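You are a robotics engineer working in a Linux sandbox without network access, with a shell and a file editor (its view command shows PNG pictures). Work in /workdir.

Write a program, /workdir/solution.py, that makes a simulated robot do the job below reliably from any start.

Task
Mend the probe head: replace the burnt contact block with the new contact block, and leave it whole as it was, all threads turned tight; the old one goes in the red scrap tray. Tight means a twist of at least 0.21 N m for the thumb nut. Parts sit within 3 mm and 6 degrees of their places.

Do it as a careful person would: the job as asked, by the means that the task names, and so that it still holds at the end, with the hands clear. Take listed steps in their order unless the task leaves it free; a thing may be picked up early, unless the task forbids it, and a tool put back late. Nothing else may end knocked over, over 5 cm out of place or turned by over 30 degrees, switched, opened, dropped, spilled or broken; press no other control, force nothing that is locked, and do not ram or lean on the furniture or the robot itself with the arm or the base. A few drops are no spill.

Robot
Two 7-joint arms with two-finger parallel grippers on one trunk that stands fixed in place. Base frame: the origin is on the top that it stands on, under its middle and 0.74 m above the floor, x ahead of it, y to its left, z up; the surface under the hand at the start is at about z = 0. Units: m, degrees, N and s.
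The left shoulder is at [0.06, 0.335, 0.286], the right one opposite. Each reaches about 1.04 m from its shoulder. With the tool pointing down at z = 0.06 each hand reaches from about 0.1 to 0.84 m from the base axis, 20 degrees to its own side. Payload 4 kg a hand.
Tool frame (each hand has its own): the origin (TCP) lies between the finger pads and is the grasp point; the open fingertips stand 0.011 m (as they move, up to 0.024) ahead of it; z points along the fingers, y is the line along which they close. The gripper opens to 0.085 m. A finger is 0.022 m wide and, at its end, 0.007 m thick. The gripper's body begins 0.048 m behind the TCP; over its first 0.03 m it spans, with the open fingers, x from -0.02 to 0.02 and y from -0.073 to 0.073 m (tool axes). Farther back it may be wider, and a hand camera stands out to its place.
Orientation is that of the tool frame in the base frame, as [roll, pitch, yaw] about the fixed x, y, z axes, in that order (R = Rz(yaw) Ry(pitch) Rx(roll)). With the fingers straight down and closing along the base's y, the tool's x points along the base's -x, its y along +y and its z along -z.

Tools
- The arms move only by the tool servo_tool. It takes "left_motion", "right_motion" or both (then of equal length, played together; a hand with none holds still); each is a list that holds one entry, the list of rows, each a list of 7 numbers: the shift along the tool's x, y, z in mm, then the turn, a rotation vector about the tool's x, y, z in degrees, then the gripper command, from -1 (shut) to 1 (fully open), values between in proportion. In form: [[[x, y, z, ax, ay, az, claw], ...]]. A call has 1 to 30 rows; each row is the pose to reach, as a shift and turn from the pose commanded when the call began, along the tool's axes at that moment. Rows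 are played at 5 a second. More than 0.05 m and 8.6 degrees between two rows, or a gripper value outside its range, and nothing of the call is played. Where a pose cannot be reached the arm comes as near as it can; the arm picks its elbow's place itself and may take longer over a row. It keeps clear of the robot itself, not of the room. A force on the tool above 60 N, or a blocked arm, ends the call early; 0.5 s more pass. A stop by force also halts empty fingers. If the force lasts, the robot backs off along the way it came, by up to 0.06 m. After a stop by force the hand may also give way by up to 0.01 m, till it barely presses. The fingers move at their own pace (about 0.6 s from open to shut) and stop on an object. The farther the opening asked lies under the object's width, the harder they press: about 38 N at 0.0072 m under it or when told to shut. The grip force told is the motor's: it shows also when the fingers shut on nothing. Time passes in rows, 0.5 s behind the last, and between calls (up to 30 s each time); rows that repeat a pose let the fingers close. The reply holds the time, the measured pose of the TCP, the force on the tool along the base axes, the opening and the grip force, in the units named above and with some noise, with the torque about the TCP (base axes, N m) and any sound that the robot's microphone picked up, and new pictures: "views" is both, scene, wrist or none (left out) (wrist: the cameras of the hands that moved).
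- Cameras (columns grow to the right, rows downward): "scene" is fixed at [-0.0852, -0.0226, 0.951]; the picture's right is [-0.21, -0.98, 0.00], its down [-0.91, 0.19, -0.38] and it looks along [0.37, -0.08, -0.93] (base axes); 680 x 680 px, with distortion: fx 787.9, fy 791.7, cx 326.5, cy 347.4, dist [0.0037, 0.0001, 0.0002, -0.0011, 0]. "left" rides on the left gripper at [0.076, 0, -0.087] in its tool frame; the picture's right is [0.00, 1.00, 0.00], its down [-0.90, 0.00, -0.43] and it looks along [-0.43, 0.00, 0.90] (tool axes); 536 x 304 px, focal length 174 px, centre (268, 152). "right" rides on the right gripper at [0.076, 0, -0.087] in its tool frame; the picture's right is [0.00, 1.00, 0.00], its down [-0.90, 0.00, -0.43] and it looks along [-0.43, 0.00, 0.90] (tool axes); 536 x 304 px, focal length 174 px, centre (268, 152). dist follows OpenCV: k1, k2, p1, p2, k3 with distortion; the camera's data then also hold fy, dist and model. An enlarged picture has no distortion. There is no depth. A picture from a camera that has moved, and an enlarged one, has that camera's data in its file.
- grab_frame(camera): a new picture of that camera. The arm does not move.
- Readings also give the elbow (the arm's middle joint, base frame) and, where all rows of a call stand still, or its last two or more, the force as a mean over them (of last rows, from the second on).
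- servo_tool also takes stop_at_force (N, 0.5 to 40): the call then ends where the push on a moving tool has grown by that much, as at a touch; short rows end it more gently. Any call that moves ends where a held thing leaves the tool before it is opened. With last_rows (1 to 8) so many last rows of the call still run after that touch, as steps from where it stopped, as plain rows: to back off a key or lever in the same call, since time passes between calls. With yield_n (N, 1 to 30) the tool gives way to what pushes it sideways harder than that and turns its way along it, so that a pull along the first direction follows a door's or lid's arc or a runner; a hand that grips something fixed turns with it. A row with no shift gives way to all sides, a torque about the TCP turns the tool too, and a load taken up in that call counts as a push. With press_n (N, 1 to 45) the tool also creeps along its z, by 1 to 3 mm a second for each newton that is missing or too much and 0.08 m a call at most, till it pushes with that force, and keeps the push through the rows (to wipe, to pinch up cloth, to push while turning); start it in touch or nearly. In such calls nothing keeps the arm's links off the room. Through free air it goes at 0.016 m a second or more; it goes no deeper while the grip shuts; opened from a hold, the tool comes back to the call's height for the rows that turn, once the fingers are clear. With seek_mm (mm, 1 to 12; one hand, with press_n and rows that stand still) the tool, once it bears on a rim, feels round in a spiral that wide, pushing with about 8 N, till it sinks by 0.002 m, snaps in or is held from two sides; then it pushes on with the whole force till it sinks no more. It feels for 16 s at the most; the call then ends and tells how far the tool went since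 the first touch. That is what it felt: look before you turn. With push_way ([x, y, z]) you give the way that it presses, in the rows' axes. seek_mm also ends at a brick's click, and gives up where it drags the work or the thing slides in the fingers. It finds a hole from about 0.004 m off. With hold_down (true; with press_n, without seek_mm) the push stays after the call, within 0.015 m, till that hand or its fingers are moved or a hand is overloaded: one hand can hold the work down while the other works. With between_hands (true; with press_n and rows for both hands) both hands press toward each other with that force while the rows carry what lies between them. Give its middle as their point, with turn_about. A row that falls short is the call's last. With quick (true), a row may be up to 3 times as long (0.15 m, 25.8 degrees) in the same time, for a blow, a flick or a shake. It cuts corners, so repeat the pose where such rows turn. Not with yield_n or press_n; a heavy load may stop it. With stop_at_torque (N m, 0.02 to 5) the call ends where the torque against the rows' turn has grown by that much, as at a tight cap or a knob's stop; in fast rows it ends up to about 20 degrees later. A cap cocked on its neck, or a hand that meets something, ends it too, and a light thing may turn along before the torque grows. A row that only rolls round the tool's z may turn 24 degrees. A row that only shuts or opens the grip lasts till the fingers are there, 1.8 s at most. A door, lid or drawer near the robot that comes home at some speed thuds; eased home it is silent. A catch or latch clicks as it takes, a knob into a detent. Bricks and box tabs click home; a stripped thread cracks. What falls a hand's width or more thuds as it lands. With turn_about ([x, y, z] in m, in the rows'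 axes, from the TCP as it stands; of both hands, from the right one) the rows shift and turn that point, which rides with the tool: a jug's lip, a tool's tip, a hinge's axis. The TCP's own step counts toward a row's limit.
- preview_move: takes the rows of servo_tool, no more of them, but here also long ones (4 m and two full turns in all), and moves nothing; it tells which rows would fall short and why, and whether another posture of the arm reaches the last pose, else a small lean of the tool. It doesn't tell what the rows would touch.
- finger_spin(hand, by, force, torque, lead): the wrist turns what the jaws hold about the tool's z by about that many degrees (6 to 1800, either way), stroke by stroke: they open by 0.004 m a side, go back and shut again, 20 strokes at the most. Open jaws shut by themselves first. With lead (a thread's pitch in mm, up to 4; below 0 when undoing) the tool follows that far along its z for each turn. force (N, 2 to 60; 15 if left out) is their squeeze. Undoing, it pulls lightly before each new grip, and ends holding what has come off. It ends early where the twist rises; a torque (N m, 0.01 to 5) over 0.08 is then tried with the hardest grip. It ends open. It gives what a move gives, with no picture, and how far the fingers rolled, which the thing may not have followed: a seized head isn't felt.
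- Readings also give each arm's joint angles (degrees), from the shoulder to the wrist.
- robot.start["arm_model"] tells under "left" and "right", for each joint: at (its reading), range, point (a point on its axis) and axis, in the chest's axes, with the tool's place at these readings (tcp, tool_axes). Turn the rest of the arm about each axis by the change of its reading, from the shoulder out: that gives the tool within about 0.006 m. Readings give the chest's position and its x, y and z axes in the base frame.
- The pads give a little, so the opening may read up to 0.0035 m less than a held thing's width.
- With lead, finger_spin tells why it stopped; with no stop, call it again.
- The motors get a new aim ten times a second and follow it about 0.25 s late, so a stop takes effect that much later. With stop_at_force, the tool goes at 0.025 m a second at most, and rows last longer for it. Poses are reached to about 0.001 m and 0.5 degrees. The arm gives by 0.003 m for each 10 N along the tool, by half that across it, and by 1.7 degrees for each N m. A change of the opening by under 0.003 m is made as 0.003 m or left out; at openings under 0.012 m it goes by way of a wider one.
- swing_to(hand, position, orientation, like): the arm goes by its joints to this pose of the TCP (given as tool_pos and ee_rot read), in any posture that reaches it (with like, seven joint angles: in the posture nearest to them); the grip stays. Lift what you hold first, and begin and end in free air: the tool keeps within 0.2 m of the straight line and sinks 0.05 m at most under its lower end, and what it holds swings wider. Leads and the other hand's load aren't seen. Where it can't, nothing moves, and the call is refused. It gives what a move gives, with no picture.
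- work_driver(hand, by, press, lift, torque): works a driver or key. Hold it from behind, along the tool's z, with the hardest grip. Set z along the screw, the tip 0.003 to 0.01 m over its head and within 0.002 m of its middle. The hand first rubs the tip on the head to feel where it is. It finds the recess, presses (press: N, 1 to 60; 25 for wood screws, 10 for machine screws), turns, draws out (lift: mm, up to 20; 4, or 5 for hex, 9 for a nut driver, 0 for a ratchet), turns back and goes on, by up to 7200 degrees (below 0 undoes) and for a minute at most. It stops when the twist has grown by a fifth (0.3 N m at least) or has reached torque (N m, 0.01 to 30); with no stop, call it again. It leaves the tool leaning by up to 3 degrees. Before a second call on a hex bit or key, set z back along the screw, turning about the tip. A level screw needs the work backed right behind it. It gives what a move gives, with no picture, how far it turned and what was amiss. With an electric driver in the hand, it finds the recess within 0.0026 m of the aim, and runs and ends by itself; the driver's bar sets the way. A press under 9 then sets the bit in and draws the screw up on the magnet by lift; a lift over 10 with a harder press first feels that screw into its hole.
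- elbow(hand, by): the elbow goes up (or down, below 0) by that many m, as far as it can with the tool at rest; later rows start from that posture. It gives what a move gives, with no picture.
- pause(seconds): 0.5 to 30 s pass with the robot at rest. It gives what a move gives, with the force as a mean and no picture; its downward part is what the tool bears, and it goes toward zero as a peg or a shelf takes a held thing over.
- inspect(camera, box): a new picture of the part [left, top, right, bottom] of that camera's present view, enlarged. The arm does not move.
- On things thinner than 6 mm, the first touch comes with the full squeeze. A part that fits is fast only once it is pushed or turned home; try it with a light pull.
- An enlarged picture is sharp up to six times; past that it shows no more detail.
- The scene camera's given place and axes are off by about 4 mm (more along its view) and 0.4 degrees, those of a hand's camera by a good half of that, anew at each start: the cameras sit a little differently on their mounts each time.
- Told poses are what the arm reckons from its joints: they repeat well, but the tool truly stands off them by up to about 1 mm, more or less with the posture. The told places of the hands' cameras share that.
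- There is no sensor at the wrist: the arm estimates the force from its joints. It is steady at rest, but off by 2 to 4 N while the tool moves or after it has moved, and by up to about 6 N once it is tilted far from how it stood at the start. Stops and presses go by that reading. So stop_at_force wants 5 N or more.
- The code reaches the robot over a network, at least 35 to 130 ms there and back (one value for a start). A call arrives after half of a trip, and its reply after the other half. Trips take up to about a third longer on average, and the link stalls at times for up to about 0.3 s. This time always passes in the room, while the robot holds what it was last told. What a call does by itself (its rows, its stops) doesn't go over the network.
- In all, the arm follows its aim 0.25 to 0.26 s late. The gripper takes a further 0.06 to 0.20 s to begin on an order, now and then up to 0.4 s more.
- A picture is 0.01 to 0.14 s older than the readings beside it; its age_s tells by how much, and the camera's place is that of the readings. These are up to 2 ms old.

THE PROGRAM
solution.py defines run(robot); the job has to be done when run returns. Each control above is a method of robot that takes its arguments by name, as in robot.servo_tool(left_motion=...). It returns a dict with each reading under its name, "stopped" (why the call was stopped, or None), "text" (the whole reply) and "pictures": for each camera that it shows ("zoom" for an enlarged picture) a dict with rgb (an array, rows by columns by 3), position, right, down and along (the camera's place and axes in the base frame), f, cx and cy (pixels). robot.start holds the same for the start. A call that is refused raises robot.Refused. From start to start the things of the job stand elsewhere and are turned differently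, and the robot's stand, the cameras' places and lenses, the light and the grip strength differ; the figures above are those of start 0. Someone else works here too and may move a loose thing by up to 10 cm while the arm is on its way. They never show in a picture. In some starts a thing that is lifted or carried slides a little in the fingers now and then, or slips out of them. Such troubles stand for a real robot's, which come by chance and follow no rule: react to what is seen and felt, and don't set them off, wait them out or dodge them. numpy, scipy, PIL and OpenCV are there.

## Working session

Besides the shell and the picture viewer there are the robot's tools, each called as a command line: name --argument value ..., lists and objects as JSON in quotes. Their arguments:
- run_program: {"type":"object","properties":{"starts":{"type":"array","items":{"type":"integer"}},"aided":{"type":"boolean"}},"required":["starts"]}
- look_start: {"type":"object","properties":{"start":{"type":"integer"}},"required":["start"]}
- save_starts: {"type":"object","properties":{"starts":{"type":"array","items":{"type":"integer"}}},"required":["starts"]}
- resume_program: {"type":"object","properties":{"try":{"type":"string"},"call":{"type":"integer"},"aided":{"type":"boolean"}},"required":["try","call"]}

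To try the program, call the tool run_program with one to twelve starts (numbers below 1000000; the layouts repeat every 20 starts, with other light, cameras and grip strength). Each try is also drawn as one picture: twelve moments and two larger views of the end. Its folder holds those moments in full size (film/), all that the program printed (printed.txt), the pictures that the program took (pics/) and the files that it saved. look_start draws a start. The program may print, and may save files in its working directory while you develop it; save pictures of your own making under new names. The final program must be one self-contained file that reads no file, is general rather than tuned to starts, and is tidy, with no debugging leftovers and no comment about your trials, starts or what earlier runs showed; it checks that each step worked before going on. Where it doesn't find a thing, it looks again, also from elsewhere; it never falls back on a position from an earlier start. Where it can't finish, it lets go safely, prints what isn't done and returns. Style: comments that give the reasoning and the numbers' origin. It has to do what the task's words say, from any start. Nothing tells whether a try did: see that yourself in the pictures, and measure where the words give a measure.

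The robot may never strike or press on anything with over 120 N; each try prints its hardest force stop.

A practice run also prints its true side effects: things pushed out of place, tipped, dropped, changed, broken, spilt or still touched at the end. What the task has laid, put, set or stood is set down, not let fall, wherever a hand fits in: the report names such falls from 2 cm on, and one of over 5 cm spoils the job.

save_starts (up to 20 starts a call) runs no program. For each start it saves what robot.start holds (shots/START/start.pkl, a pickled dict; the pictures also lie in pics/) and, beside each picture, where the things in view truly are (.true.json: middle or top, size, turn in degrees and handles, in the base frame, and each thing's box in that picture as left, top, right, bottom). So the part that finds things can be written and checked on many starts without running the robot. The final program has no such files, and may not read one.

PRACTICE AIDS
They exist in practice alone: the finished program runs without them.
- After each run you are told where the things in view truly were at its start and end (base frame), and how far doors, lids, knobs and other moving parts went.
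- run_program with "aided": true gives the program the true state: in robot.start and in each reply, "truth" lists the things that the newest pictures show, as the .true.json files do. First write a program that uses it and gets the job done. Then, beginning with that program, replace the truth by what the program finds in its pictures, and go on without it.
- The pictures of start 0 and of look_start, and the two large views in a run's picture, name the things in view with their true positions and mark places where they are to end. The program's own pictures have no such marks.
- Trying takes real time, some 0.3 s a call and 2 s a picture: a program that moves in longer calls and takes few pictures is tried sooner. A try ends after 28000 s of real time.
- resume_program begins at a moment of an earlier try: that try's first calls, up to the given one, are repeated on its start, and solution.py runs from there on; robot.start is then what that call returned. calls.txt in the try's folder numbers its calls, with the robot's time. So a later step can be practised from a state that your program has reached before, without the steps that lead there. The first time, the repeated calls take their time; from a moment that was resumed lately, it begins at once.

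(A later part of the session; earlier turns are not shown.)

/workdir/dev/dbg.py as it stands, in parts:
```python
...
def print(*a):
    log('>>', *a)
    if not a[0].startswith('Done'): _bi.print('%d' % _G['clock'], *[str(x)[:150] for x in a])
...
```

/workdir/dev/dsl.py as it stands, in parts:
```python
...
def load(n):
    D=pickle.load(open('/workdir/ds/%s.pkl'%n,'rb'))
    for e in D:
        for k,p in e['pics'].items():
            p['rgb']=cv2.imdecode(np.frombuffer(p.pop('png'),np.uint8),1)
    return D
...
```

run_program --starts '[100,101,102,103,104,105,106,107,108,109,110,111]'

```text
start 100: the program ran to its end; ended at 1165 s after 729 calls; force stops 0; side effects: none; picture: runs/026_start100/film.png
truly, at the start (base frame, m): new contact block middle [0.157, -0.273, 0.017], turned -51.0 degrees; clamp plate middle [0.29, 0.033, 0.039], turned -101.0 degrees; thumb nut middle [0.299, 0.081, 0.05], turned -101.0 degrees; thumb nut middle [0.281, -0.014, 0.05], turned -101.0 degrees; burnt contact block middle [0.29, 0.033, 0.04], turned -101.0 degrees; red scrap tray top [0.341, -0.28, 0.004], turned -93.0 degrees; leaflet middle [0.596, -0.071, 0.133], turned -99.0 degrees; red scrap tray middle [0.341, -0.28, 0.015], turned -93.0 degrees
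truly, at the end (base frame, m): new contact block middle [0.29, 0.033, 0.04], turned -101.0 degrees; clamp plate middle [0.289, 0.033, 0.039], turned -101.0 degrees; thumb nut middle [0.299, 0.081, 0.05], turned 82.0 degrees; thumb nut middle [0.281, -0.014, 0.05], turned -167.0 degrees; burnt contact block middle [0.342, -0.28, 0.021], turned -65.0 degrees; red scrap tray top [0.341, -0.28, 0.004], turned -93.0 degrees; red scrap tray middle [0.341, -0.28, 0.015], turned -93.0 degrees; leaflet middle [0.596, -0.071, 0.133], turned -99.0 degrees
Done: find the probe head
Done: find the new block
Done: take off the first thumb nut
Done: take off the second thumb nut
Done: take off the clamp plate
Done: put the burnt block in the tray
  the jaws missed the new block
Done: fit the new block
Done: fit the clamp plate
Done: screw on the first thumb nut
  stopped in row 6 (left hand): the held thing left the tool; the commanded pose is now the measured one
Done: screw on the second thumb nut
Done: turn both nuts tight
Done: check the result

start 101: the program ran to its end; ended at 1289 s after 755 calls; force stops 0; side effects: none; picture: runs/026_start101/film.png
truly, at the start (base frame, m): new contact block middle [0.147, 0.005, 0.023], turned 145.0 degrees; clamp plate middle [0.256, 0.131, 0.039], turned -133.0 degrees; thumb nut middle [0.289, 0.167, 0.05], turned -133.0 degrees; thumb nut middle [0.224, 0.096, 0.05], turned -133.0 degrees; burnt contact block middle [0.256, 0.131, 0.04], turned -133.0 degrees; leaflet middle [0.498, 0.024, 0.133], turned -144.0 degrees; red scrap tray middle [0.176, -0.15, 0.015], turned -161.0 degrees
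truly, at the end (base frame, m): new contact block middle [0.256, 0.131, 0.04], turned 47.0 degrees; clamp plate middle [0.255, 0.132, 0.039], turned -133.0 degrees; thumb nut middle [0.289, 0.167, 0.05], turned 104.0 degrees; thumb nut middle [0.224, 0.096, 0.05], turned 177.0 degrees; burnt contact block middle [0.177, -0.15, 0.021], turned -121.0 degrees; red scrap tray top [0.176, -0.15, 0.004], turned -161.0 degrees; red scrap tray middle [0.176, -0.15, 0.015], turned -161.0 degrees; leaflet middle [0.498, 0.024, 0.133], turned -144.0 degrees
Done: find the probe head
Done: find the new block
Done: take off the first thumb nut
Done: take off the second thumb nut
Done: take off the clamp plate
Done: put the burnt block in the tray
Done: fit the new block
  stopped in row 3 (right hand): the held thing left the tool; the commanded pose is now the measured one
Done: fit the clamp plate
Done: screw on the first thumb nut
Done: screw on the second thumb nut
Done: turn both nuts tight
Done: check the result

start 102: the program ran to its end; ended at 1271 s after 731 calls; force stops 0; side effects: none; picture: runs/026_start102/film.png
truly, at the start (base frame, m): new contact block middle [0.138, 0.087, 0.017], turned 125.0 degrees; clamp plate middle [0.277, 0.143, 0.039], turned -75.0 degrees; thumb nut middle [0.265, 0.19, 0.05], turned -75.0 degrees; thumb nut middle [0.289, 0.097, 0.05], turned -75.0 degrees; burnt contact block middle [0.277, 0.143, 0.04], turned -75.0 degrees; red scrap tray top [0.464, -0.121, 0.004], turned -69.0 degrees; leaflet middle [0.486, 0.229, 0.133], turned -86.0 degrees; red scrap tray middle [0.464, -0.121, 0.015], turned -69.0 degrees
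truly, at the end (base frame, m): new contact block middle [0.277, 0.143, 0.04], turned 105.0 degrees; clamp plate middle [0.276, 0.144, 0.039], turned -75.0 degrees; thumb nut middle [0.265, 0.19, 0.05], turned -162.0 degrees; thumb nut middle [0.289, 0.097, 0.05], turned -156.0 degrees; burnt contact block middle [0.463, -0.121, 0.021], turned -152.0 degrees; red scrap tray top [0.464, -0.121, 0.004], turned -69.0 degrees; red scrap tray middle [0.464, -0.121, 0.015], turned -69.0 degrees; leaflet middle [0.486, 0.229, 0.133], turned -86.0 degrees
Done: find the probe head
Done: find the new block
Done: take off the first thumb nut
Done: take off the second thumb nut
Done: take off the clamp plate
Done: put the burnt block in the tray
Done: fit the new block
Done: fit the clamp plate
  the jaws missed the first thumb nut
Done: screw on the first thumb nut
Done: screw on the second thumb nut
Done: turn both nuts tight
Done: check the result

start 103: the program ran to its end; ended at 1143 s after 641 calls; force stops 0; side effects: none; picture: runs/026_start103/film.png
truly, at the start (base frame, m): new contact block middle [0.224, 0.091, 0.017], turned -147.0 degrees; clamp plate middle [0.359, 0.133, 0.039], turned -97.0 degrees; thumb nut middle [0.365, 0.181, 0.05], turned -97.0 degrees; thumb nut middle [0.353, 0.085, 0.05], turned -97.0 degrees; burnt contact block middle [0.359, 0.133, 0.04], turned -97.0 degrees; red scrap tray top [0.435, -0.176, 0.004], turned -120.0 degrees; leaflet middle [0.588, 0.197, 0.133], turned -88.0 degrees; red scrap tray middle [0.435, -0.176, 0.015], turned -120.0 degrees
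truly, at the end (base frame, m): new contact block middle [0.359, 0.133, 0.04], turned -97.0 degrees; clamp plate middle [0.358, 0.133, 0.039], turned -97.0 degrees; thumb nut middle [0.365, 0.181, 0.05], turned 169.0 degrees; thumb nut middle [0.353, 0.085, 0.05], turned -150.0 degrees; burnt contact block middle [0.436, -0.176, 0.021], turned -157.0 degrees; red scrap tray top [0.435, -0.176, 0.004], turned -120.0 degrees; red scrap tray middle [0.435, -0.176, 0.015], turned -120.0 degrees
Done: find the probe head
Done: find the new block
Done: take off the first thumb nut
Done: take off the second thumb nut
Done: take off the clamp plate
Done: put the burnt block in the tray
Done: fit the new block
Done: fit the clamp plate
Done: screw on the first thumb nut
Done: screw on the second thumb nut
Done: turn both nuts tight
Done: check the result

start 104: the program ran to its end; ended at 1144 s after 639 calls; force stops 0; side effects: none; picture: runs/026_start104/film.png
truly, at the start (base frame, m): new contact block middle [0.094, 0.092, 0.017], turned 156.0 degrees; clamp plate middle [0.343, 0.18, 0.039], turned -102.0 degrees; thumb nut middle [0.353, 0.227, 0.05], turned -102.0 degrees; thumb nut middle [0.333, 0.133, 0.05], turned -102.0 degrees; burnt contact block middle [0.343, 0.18, 0.04], turned -102.0 degrees; red scrap tray top [0.453, -0.142, 0.004], turned -97.0 degrees; red scrap tray middle [0.453, -0.142, 0.015], turned -97.0 degrees; leaflet middle [0.584, 0.18, 0.133], turned -82.0 degrees
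truly, at the end (base frame, m): new contact block middle [0.343, 0.18, 0.04], turned 78.0 degrees; clamp plate middle [0.343, 0.181, 0.039], turned -102.0 degrees; thumb nut middle [0.353, 0.227, 0.05], turned 165.0 degrees; thumb nut middle [0.333, 0.133, 0.05], turned 147.0 degrees; burnt contact block middle [0.454, -0.141, 0.021], turned -154.0 degrees; red scrap tray top [0.453, -0.142, 0.004], turned -97.0 degrees; red scrap tray middle [0.453, -0.142, 0.015], turned -97.0 degrees; leaflet middle [0.584, 0.18, 0.133], turned -82.0 degrees
Done: find the probe head
Done: find the new block
Done: take off the first thumb nut
Done: take off the second thumb nut
Done: take off the clamp plate
Done: put the burnt block in the tray
Done: fit the new block
Done: fit the clamp plate
Done: screw on the first thumb nut
Done: screw on the second thumb nut
Done: turn both nuts tight
Done: check the result

start 105: the program ran to its end; ended at 1160 s after 698 calls; force stops 0; side effects: none; picture: runs/026_start105/film.png
truly, at the start (base frame, m): new contact block middle [0.219, -0.007, 0.017], turned 112.0 degrees; clamp plate middle [0.349, 0.056, 0.039], turned -100.0 degrees; thumb nut middle [0.357, 0.104, 0.05], turned -100.0 degrees; thumb nut middle [0.341, 0.009, 0.05], turned -100.0 degrees; burnt contact block middle [0.349, 0.056, 0.04], turned -100.0 degrees; red scrap tray top [0.44, -0.291, 0.004], turned -69.0 degrees; leaflet middle [0.59, 0.127, 0.133], turned -83.0 degrees; red scrap tray middle [0.44, -0.291, 0.015], turned -69.0 degrees
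truly, at the end (base frame, m): new contact block middle [0.349, 0.057, 0.04], turned 80.0 degrees; clamp plate middle [0.348, 0.057, 0.039], turned -100.0 degrees; thumb nut middle [0.357, 0.104, 0.05], turned 139.0 degrees; thumb nut middle [0.341, 0.009, 0.05], turned -41.0 degrees; burnt contact block middle [0.439, -0.289, 0.021], turned -173.0 degrees; red scrap tray top [0.44, -0.291, 0.004], turned -69.0 degrees; red scrap tray middle [0.44, -0.291, 0.015], turned -69.0 degrees; leaflet middle [0.59, 0.127, 0.133], turned -83.0 degrees
Done: find the probe head
Done: find the new block
Done: take off the first thumb nut
Done: take off the second thumb nut
Done: take off the clamp plate
Done: put the burnt block in the tray
Done: fit the new block
Done: fit the clamp plate
Done: screw on the first thumb nut
Done: screw on the second thumb nut
Done: turn both nuts tight
Done: check the result

start 106: the program ran to its end; ended at 1306 s after 764 calls; force stops 0; side effects: none; picture: runs/026_start106/film.png
truly, at the start (base frame, m): new contact block middle [0.26, -0.115, 0.023], turned -73.0 degrees; clamp plate middle [0.28, 0.146, 0.039], turned -87.0 degrees; thumb nut middle [0.278, 0.194, 0.05], turned -87.0 degrees; thumb nut middle [0.283, 0.098, 0.05], turned -87.0 degrees; burnt contact block middle [0.28, 0.146, 0.04], turned -87.0 degrees; red scrap tray top [0.492, -0.157, 0.004], turned -68.0 degrees; leaflet middle [0.465, 0.227, 0.133], turned -93.0 degrees; red scrap tray middle [0.492, -0.157, 0.015], turned -68.0 degrees
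truly, at the end (base frame, m): new contact block middle [0.28, 0.146, 0.04], turned -87.0 degrees; clamp plate middle [0.281, 0.146, 0.039], turned -87.0 degrees; thumb nut middle [0.278, 0.194, 0.05], turned -33.0 degrees; thumb nut middle [0.283, 0.098, 0.05], turned -34.0 degrees; burnt contact block middle [0.492, -0.157, 0.021], turned -157.0 degrees; red scrap tray top [0.492, -0.157, 0.004], turned -68.0 degrees; red scrap tray middle [0.492, -0.157, 0.015], turned -68.0 degrees; leaflet middle [0.466, 0.23, 0.133], turned -93.0 degrees
Done: find the probe head
Done: find the new block
Done: take off the first thumb nut
  stopped in row 15 (right hand): the held thing left the tool; the commanded pose is now the measured one
  stopped in row 4 (right hand): the held thing left the tool; the commanded pose is now the measured one
Done: take off the second thumb nut
  something lies where the clamp plate was to go
Done: take off the clamp plate
Done: put the burnt block in the tray
Done: fit the new block
Done: fit the clamp plate
Done: screw on the first thumb nut
Done: screw on the second thumb nut
Done: turn both nuts tight
Done: check the result

start 107: the program ran to its end; ended at 1191 s after 680 calls; force stops 0; side effects: none; picture: runs/026_start107/film.png
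truly, at the start (base frame, m): new contact block middle [0.194, -0.056, 0.017], turned -171.0 degrees; clamp plate middle [0.256, 0.185, 0.039], turned -78.0 degrees; thumb nut middle [0.247, 0.232, 0.05], turned -78.0 degrees; thumb nut middle [0.266, 0.138, 0.05], turned -78.0 degrees; burnt contact block middle [0.256, 0.185, 0.04], turned -78.0 degrees; red scrap tray top [0.339, -0.178, 0.004], turned -53.0 degrees; leaflet middle [0.474, 0.27, 0.133], turned -67.0 degrees; red scrap tray middle [0.339, -0.178, 0.015], turned -53.0 degrees
truly, at the end (base frame, m): new contact block middle [0.256, 0.185, 0.04], turned -78.0 degrees; clamp plate middle [0.256, 0.186, 0.039], turned -78.0 degrees; thumb nut middle [0.247, 0.232, 0.05], turned -87.0 degrees; thumb nut middle [0.266, 0.138, 0.05], turned -92.0 degrees; burnt contact block middle [0.339, -0.178, 0.021], turned -150.0 degrees; red scrap tray top [0.339, -0.178, 0.004], turned -53.0 degrees; red scrap tray middle [0.339, -0.178, 0.015], turned -53.0 degrees
Done: find the probe head
Done: find the new block
Done: take off the first thumb nut
Done: take off the second thumb nut
Done: take off the clamp plate
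Done: put the burnt block in the tray
Done: fit the new block
Done: fit the clamp plate
Done: screw on the first thumb nut
Done: screw on the second thumb nut
Done: turn both nuts tight
Done: check the result

start 108: the program ran to its end; ended at 1166 s after 662 calls; force stops 0; side effects: none; picture: runs/026_start108/film.png
truly, at the start (base frame, m): new contact block middle [0.354, 0.203, 0.017], turned 43.0 degrees; clamp plate middle [0.447, 0.076, 0.039], turned -167.0 degrees; thumb nut middle [0.494, 0.087, 0.05], turned -167.0 degrees; thumb nut middle [0.4, 0.065, 0.05], turned -167.0 degrees; burnt contact block middle [0.447, 0.076, 0.04], turned -167.0 degrees; red scrap tray top [0.237, -0.184, 0.004], turned 160.0 degrees; leaflet middle [0.6, -0.19, 0.133], turned -170.0 degrees; red scrap tray middle [0.237, -0.184, 0.015], turned 160.0 degrees
truly, at the end (base frame, m): new contact block middle [0.447, 0.076, 0.04], turned 13.0 degrees; clamp plate middle [0.447, 0.075, 0.039], turned -167.0 degrees; thumb nut middle [0.494, 0.087, 0.05], turned 119.0 degrees; thumb nut middle [0.4, 0.065, 0.05], turned 85.0 degrees; burnt contact block middle [0.237, -0.184, 0.021], turned 109.0 degrees; red scrap tray top [0.237, -0.184, 0.004], turned 160.0 degrees; red scrap tray middle [0.237, -0.184, 0.015], turned 160.0 degrees; leaflet middle [0.6, -0.19, 0.133], turned -170.0 degrees
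Done: find the probe head
Done: find the new block
Done: take off the first thumb nut
Done: take off the second thumb nut
Done: take off the clamp plate
Done: put the burnt block in the tray
Done: fit the new block
Done: fit the clamp plate
Done: screw on the first thumb nut
Done: screw on the second thumb nut
Done: turn both nuts tight
Done: check the result

start 109: the program ran to its end; ended at 1217 s after 709 calls; force stops 0; side effects: none; picture: runs/026_start109/film.png
truly, at the start (base frame, m): new contact block middle [0.188, -0.11, 0.017], turned -19.0 degrees; clamp plate middle [0.237, 0.203, 0.039], turned -75.0 degrees; thumb nut middle [0.224, 0.249, 0.05], turned -75.0 degrees; thumb nut middle [0.249, 0.156, 0.05], turned -75.0 degrees; burnt contact block middle [0.237, 0.203, 0.04], turned -75.0 degrees; red scrap tray top [0.462, -0.069, 0.004], turned -103.0 degrees; leaflet middle [0.473, 0.354, 0.133], turned -79.0 degrees; red scrap tray middle [0.462, -0.069, 0.015], turned -103.0 degrees
truly, at the end (base frame, m): new contact block middle [0.236, 0.202, 0.04], turned 105.0 degrees; clamp plate middle [0.236, 0.203, 0.039], turned -75.0 degrees; thumb nut middle [0.224, 0.249, 0.05], turned 86.0 degrees; thumb nut middle [0.249, 0.156, 0.05], turned 120.0 degrees; burnt contact block middle [0.463, -0.069, 0.021], turned -146.0 degrees; red scrap tray top [0.462, -0.069, 0.004], turned -103.0 degrees; red scrap tray middle [0.462, -0.069, 0.015], turned -103.0 degrees
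Done: find the probe head
Done: find the new block
Done: take off the first thumb nut
Done: take off the second thumb nut
Done: take off the clamp plate
Done: put the burnt block in the tray
Done: fit the new block
Done: fit the clamp plate
Done: screw on the first thumb nut
Done: screw on the second thumb nut
Done: turn both nuts tight
Done: check the result

start 110: the program ran to its end; ended at 1284 s after 736 calls; force stops 0; side effects: none; picture: runs/026_start110/film.png
truly, at the start (base frame, m): new contact block middle [0.435, 0.235, 0.017], turned -145.0 degrees; clamp plate middle [0.308, 0.187, 0.039], turned -89.0 degrees; thumb nut middle [0.307, 0.235, 0.05], turned -89.0 degrees; thumb nut middle [0.309, 0.139, 0.05], turned -89.0 degrees; burnt contact block middle [0.308, 0.187, 0.04], turned -89.0 degrees; red scrap tray top [0.525, -0.1, 0.004], turned -111.0 degrees; leaflet middle [0.606, 0.301, 0.133], turned -87.0 degrees; red scrap tray middle [0.525, -0.1, 0.015], turned -111.0 degrees
truly, at the end (base frame, m): new contact block middle [0.308, 0.187, 0.04], turned -89.0 degrees; clamp plate middle [0.307, 0.188, 0.039], turned -89.0 degrees; thumb nut middle [0.307, 0.235, 0.05], turned 78.0 degrees; thumb nut middle [0.309, 0.139, 0.05], turned -120.0 degrees; burnt contact block middle [0.524, -0.099, 0.021], turned -153.0 degrees; red scrap tray top [0.525, -0.1, 0.004], turned -111.0 degrees; red scrap tray middle [0.525, -0.1, 0.015], turned -111.0 degrees
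Done: find the probe head
Done: find the new block
Done: take off the first thumb nut
Done: take off the second thumb nut
  stopped in row 10 (right hand): the held thing left the tool; the commanded pose is now the measured one
Done: take off the clamp plate
Done: put the burnt block in the tray
Done: fit the new block
Done: fit the clamp plate
Done: screw on the first thumb nut
  stopped in row 10 (right hand): the held thing left the tool; the commanded pose is now the measured one
  the right arm keeps its posture: it found no way there; nothing moved
  stopped in row 5 (right hand): the held thing left the tool; the commanded pose is now the measured one
Done: screw on the second thumb nut
Done: turn both nuts tight
Done: check the result

start 111: the program ran to its end; ended at 1165 s after 663 calls; force stops 0; side effects: none; picture: runs/026_start111/film.png
truly, at the start (base frame, m): new contact block middle [0.107, 0.159, 0.017], turned 172.0 degrees; clamp plate middle [0.362, 0.124, 0.039], turned -150.0 degrees; thumb nut middle [0.404, 0.148, 0.05], turned -150.0 degrees; thumb nut middle [0.321, 0.1, 0.05], turned -150.0 degrees; burnt contact block middle [0.362, 0.124, 0.04], turned -150.0 degrees; red scrap tray top [0.172, -0.13, 0.004], turned 171.0 degrees; leaflet middle [0.545, -0.056, 0.133], turned -165.0 degrees; red scrap tray middle [0.172, -0.13, 0.015], turned 171.0 degrees
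truly, at the end (base frame, m): new contact block middle [0.362, 0.124, 0.04], turned 30.0 degrees; clamp plate middle [0.362, 0.125, 0.039], turned -150.0 degrees; thumb nut middle [0.404, 0.148, 0.05], turned 130.0 degrees; thumb nut middle [0.321, 0.1, 0.05], turned -91.0 degrees; burnt contact block middle [0.172, -0.13, 0.021], turned -119.0 degrees; red scrap tray top [0.172, -0.13, 0.004], turned 171.0 degrees; red scrap tray middle [0.172, -0.13, 0.015], turned 171.0 degrees; leaflet middle [0.545, -0.056, 0.133], turned -165.0 degrees
Done: find the probe head
Done: find the new block
Done: take off the first thumb nut
Done: take off the second thumb nut
Done: take off the clamp plate
Done: put the burnt block in the tray
Done: fit the new block
Done: fit the clamp plate
Done: screw on the first thumb nut
Done: screw on the second thumb nut
Done: turn both nuts tight
Done: check the result
```

View /workdir/runs/026_start106/film.png

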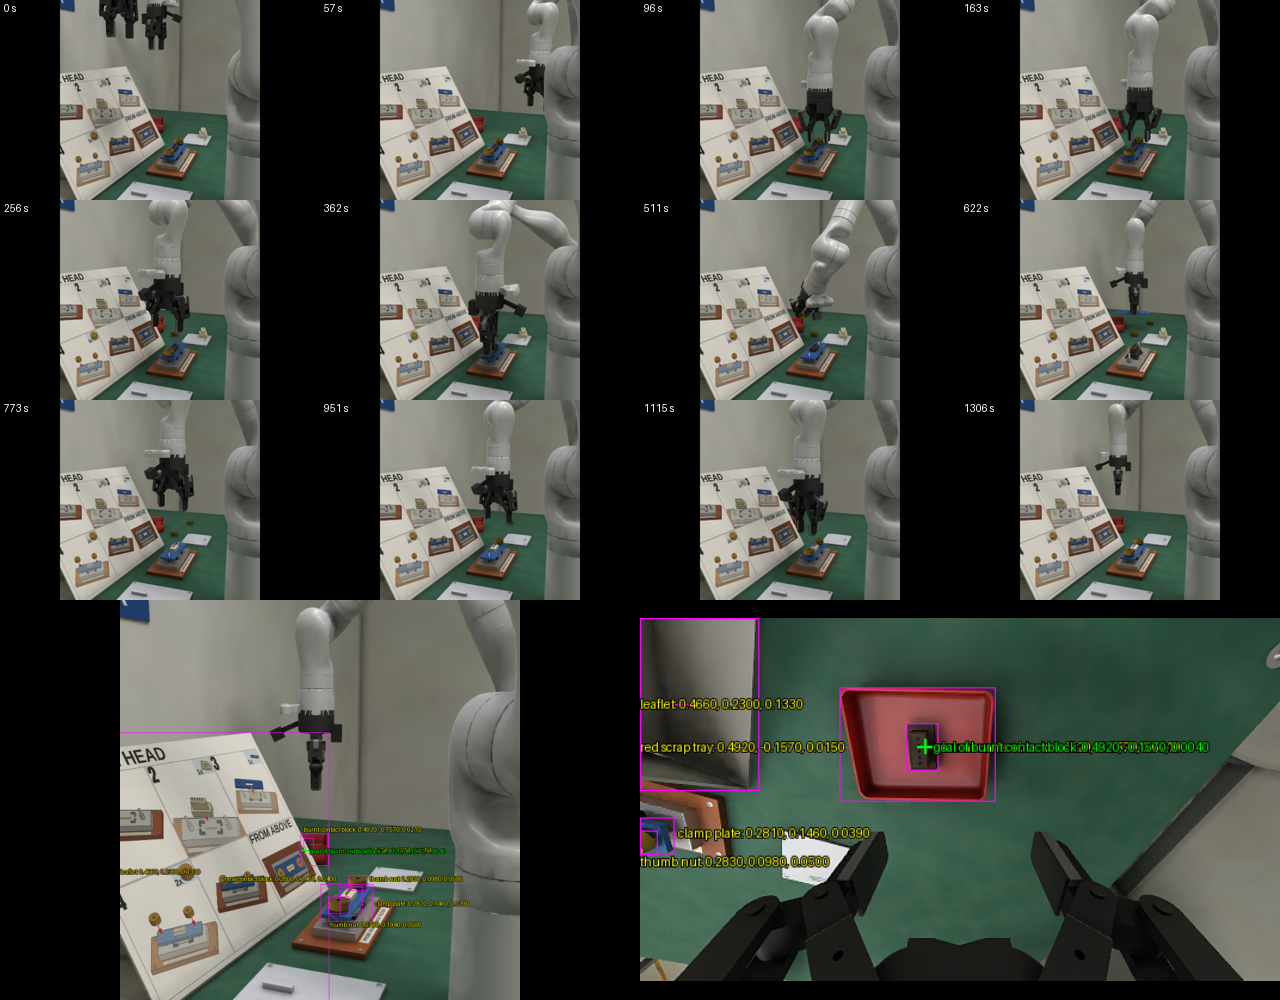

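```bash
cd /workdir && ls runs/026_start106 && ls runs/026_start106/pics | wc -l && ls pics | head -40 && ls start0/pics && cat shots/1/pics/*scene.true.json | head -80; head -5 runs/026_start106/calls.txt; cat dev/at.py; cat mont.py
```

```text
calls.txt
film
film.png
pics
printed.txt
solution.py
394
000_left.json
000_left.png
000_right.json
000_right.png
000_scene.json
000_scene.png
1 1.7 s servo_tool
2 3.0 s servo_tool
3 9.4 s servo_tool
4 9.5 s preview_move
5 15.5 s servo_tool
import sys,glob,re
# at.py run t0 t1 -> picture files taken in that time
def at(run,t0,t1):
    C=[l.split() for l in open(f'/workdir/runs/{run}/calls.txt') if re.match(r'\d+ ',l)]
    T=[float(c[1]) for c in C if c[3] in('grab_frame','inspect')]
    F=sorted((f for f in glob.glob(f'/workdir/runs/{run}/pics/*.png') if '/000_' not in f),key=lambda f:int(f.split('/')[-1].split('_')[0]))
    return [f for f,t in zip(F,T) if t0<=t<=t1]
if __name__=='__main__': print(' '.join(at(sys.argv[1],float(sys.argv[2]),float(sys.argv[3]))))
import sys
from PIL import Image, ImageDraw
def mont(files,out,cols=3,w=None):
    ims=[Image.open(f).convert('RGB') for f in files]
    if w: ims=[i.resize((w,int(i.height*w/i.width)),Image.LANCZOS) for i in ims]
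    W=max(i.width for i in ims);H=max(i.height for i in ims)
    rows=(len(ims)+cols-1)//cols
    m=Image.new('RGB',(W*cols,H*rows))
    d=ImageDraw.Draw(m)
    for k,i in enumerate(ims):
        m.paste(i,((k%cols)*W,(k//cols)*H))
        d.text(((k%cols)*W+3,(k//cols)*H+3),'/'.join(files[k].split('/')[-3:]),fill=(255,0,255))
    m.save(out)
if __name__=='__main__':
    mont(sys.argv[4:],sys.argv[1],int(sys.argv[2]),int(sys.argv[3]) or None)cat: 'shots/1/pics/*scene.true.json': No such file or directory
```

```bash
cd /workdir && ls shots/1 shots/1/* | head -20; f=$(find shots/1 -name "*scene*.true.json" | head -1); python -c "
import json,sys
d=json.load(open('$f'))
for t in (d if isinstance(d,list) else d.get('things',d)): print(t)
"; python dev/at.py 026_start104 20 60; echo; grep -n inspect runs/026_start104/calls.txt | awk '{printf "%s ", $2}'
```

```text
/workdir/runs/026_start104/pics/017_right.png /workdir/runs/026_start104/pics/018_zoom.png /workdir/runs/026_start104/pics/020_right.png /workdir/runs/026_start104/pics/021_zoom.png /workdir/runs/026_start104/pics/024_zoom.png /workdir/runs/026_start104/pics/025_zoom.png /workdir/runs/026_start104/pics/027_zoom.png /workdir/runs/026_start104/pics/028_zoom.png /workdir/runs/026_start104/pics/031_zoom.png /workdir/runs/026_start104/pics/032_zoom.png /workdir/runs/026_start104/pics/034_zoom.png /workdir/runs/026_start104/pics/035_zoom.png /workdir/runs/026_start104/pics/038_zoom.png /workdir/runs/026_start104/pics/039_zoom.png /workdir/runs/026_start104/pics/041_zoom.png /workdir/runs/026_start104/pics/042_zoom.png /workdir/runs/026_start104/pics/046_zoom.png /workdir/runs/026_start104/pics/047_zoom.png /workdir/runs/026_start104/pics/051_right.png /workdir/runs/026_start104/pics/052_zoom.png /workdir/runs/026_start104/pics/054_right.png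 /workdir/runs/026_start104/pics/055_zoom.png

17.3 19.2 24.8 26.7 31.8 31.9 36.6 36.8 39.2 39.4 41.7 41.8 43.9 44.0 46.3 46.4 50.1 50.3 55.1 57.2 64.8 66.7 75.6 93.3 109.7 127.5 143.9 161.7 180.5 200.2 219.1 237.6 264.3 266.2 272.5 274.4 283.4 301.2 317.5 333.9 350.2 366.6 384.8 403.6 422.2 440.7 468.0 469.9 476.2 478.2 483.2 503.1 505.1 510.4 512.3 517.0 518.9 527.7 536.7 547.6 549.5 560.2 562.1 573.3 584.1 586.4 595.2 597.1 605.2 607.1 612.1 622.7 624.6 635.9 637.8 642.1 644.0 650.2 661.8 663.7 684.3 704.1 721.9 738.2 756.5 773.2 792.4 809.5 811.3 816.4 818.3 824.5 836.5 838.4 859.2 875.7 896.8 913.1 931.3 947.9 966.9 984.0 985.9 995.2 1040.4 1085.5 1100.0 1112.9 1114.8 1120.9 1122.8 1130.8 1132.7 1135.4 1137.4 ls: cannot access 'shots/1': No such file or directory
ls: cannot access 'shots/1/*': No such file or directory
find: ‘shots/1’: No such file or directory
Traceback (most recent call last):
  File "<string>", line 3, in <module>
    d=json.load(open(''))
                ~~~~^^^^
FileNotFoundError: [Errno 2] No such file or directory: ''
```

```bash
cd /workdir && find shots -type f | head -8; f=$(find shots -name "*.true.json" | head -1); cat $f | tr -d ' \n' | cut -c1-1800; echo; python mont.py /tmp/m.png 3 536 $(python dev/at.py 026_start104 55 57.5) $(python dev/at.py 026_start104 560 562.5) $(python dev/at.py 026_start104 622 652) | head -20; python dev/at.py 026_start104 622 652 | wc -w
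```

```text
shots/3/start.pkl
shots/3/pics/000_scene.png
shots/3/pics/000_left.json
shots/3/pics/000_left.png
shots/3/pics/000_scene.json
shots/3/pics/000_scene.true.json
shots/3/pics/000_right.true.json
shots/3/pics/000_right.png
{"time_s":0.0,"things":[{"name":"newcontactblock","centre":[0.224,0.091,0.017],"size":[0.048,0.028,0.033],"yaw":-147.0,"tilt":0,"foot_top_z":[0.0,0.033],"box":[303,384,344,424]},{"name":"clampplate","centre":[0.359,0.133,0.039],"size":[0.128,0.04,0.006],"yaw":-97.0,"tilt":0,"foot_top_z":[0.036,0.042],"box":[214,290,314,335]},{"name":"thumbnut","centre":[0.365,0.181,0.05],"size":[0.028,0.028,0.016],"yaw":-97.0,"tilt":0,"foot_top_z":[0.042,0.058],"box":[216,305,239,327]},{"name":"thumbnut","centre":[0.353,0.085,0.05],"size":[0.028,0.028,0.016],"yaw":-97.0,"tilt":0,"foot_top_z":[0.042,0.058],"box":[289,293,310,315]},{"name":"burntcontactblock","centre":[0.359,0.133,0.04],"size":[0.048,0.028,0.033],"yaw":-97.0,"tilt":0,"foot_top_z":[0.024,0.057],"box":[250,303,279,321]},{"name":"redscraptray","top":[0.435,-0.176,0.004],"size":[0.124,0.094],"yaw":-120.0},{"name":"leaflet","centre":[0.588,0.197,0.133],"size":[0.42,0.193,0.265],"yaw":-88.0,"tilt":0,"foot_top_z":[0.0,0.265],"box":[13,-9,341,289]},{"name":"redscraptray","centre":[0.435,-0.176,0.015],"size":[0.14,0.11,0.03],"yaw":-120.0,"tilt":0,"foot_top_z":[0.0,0.03],"box":[407,158,519,254]}]}

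11
```

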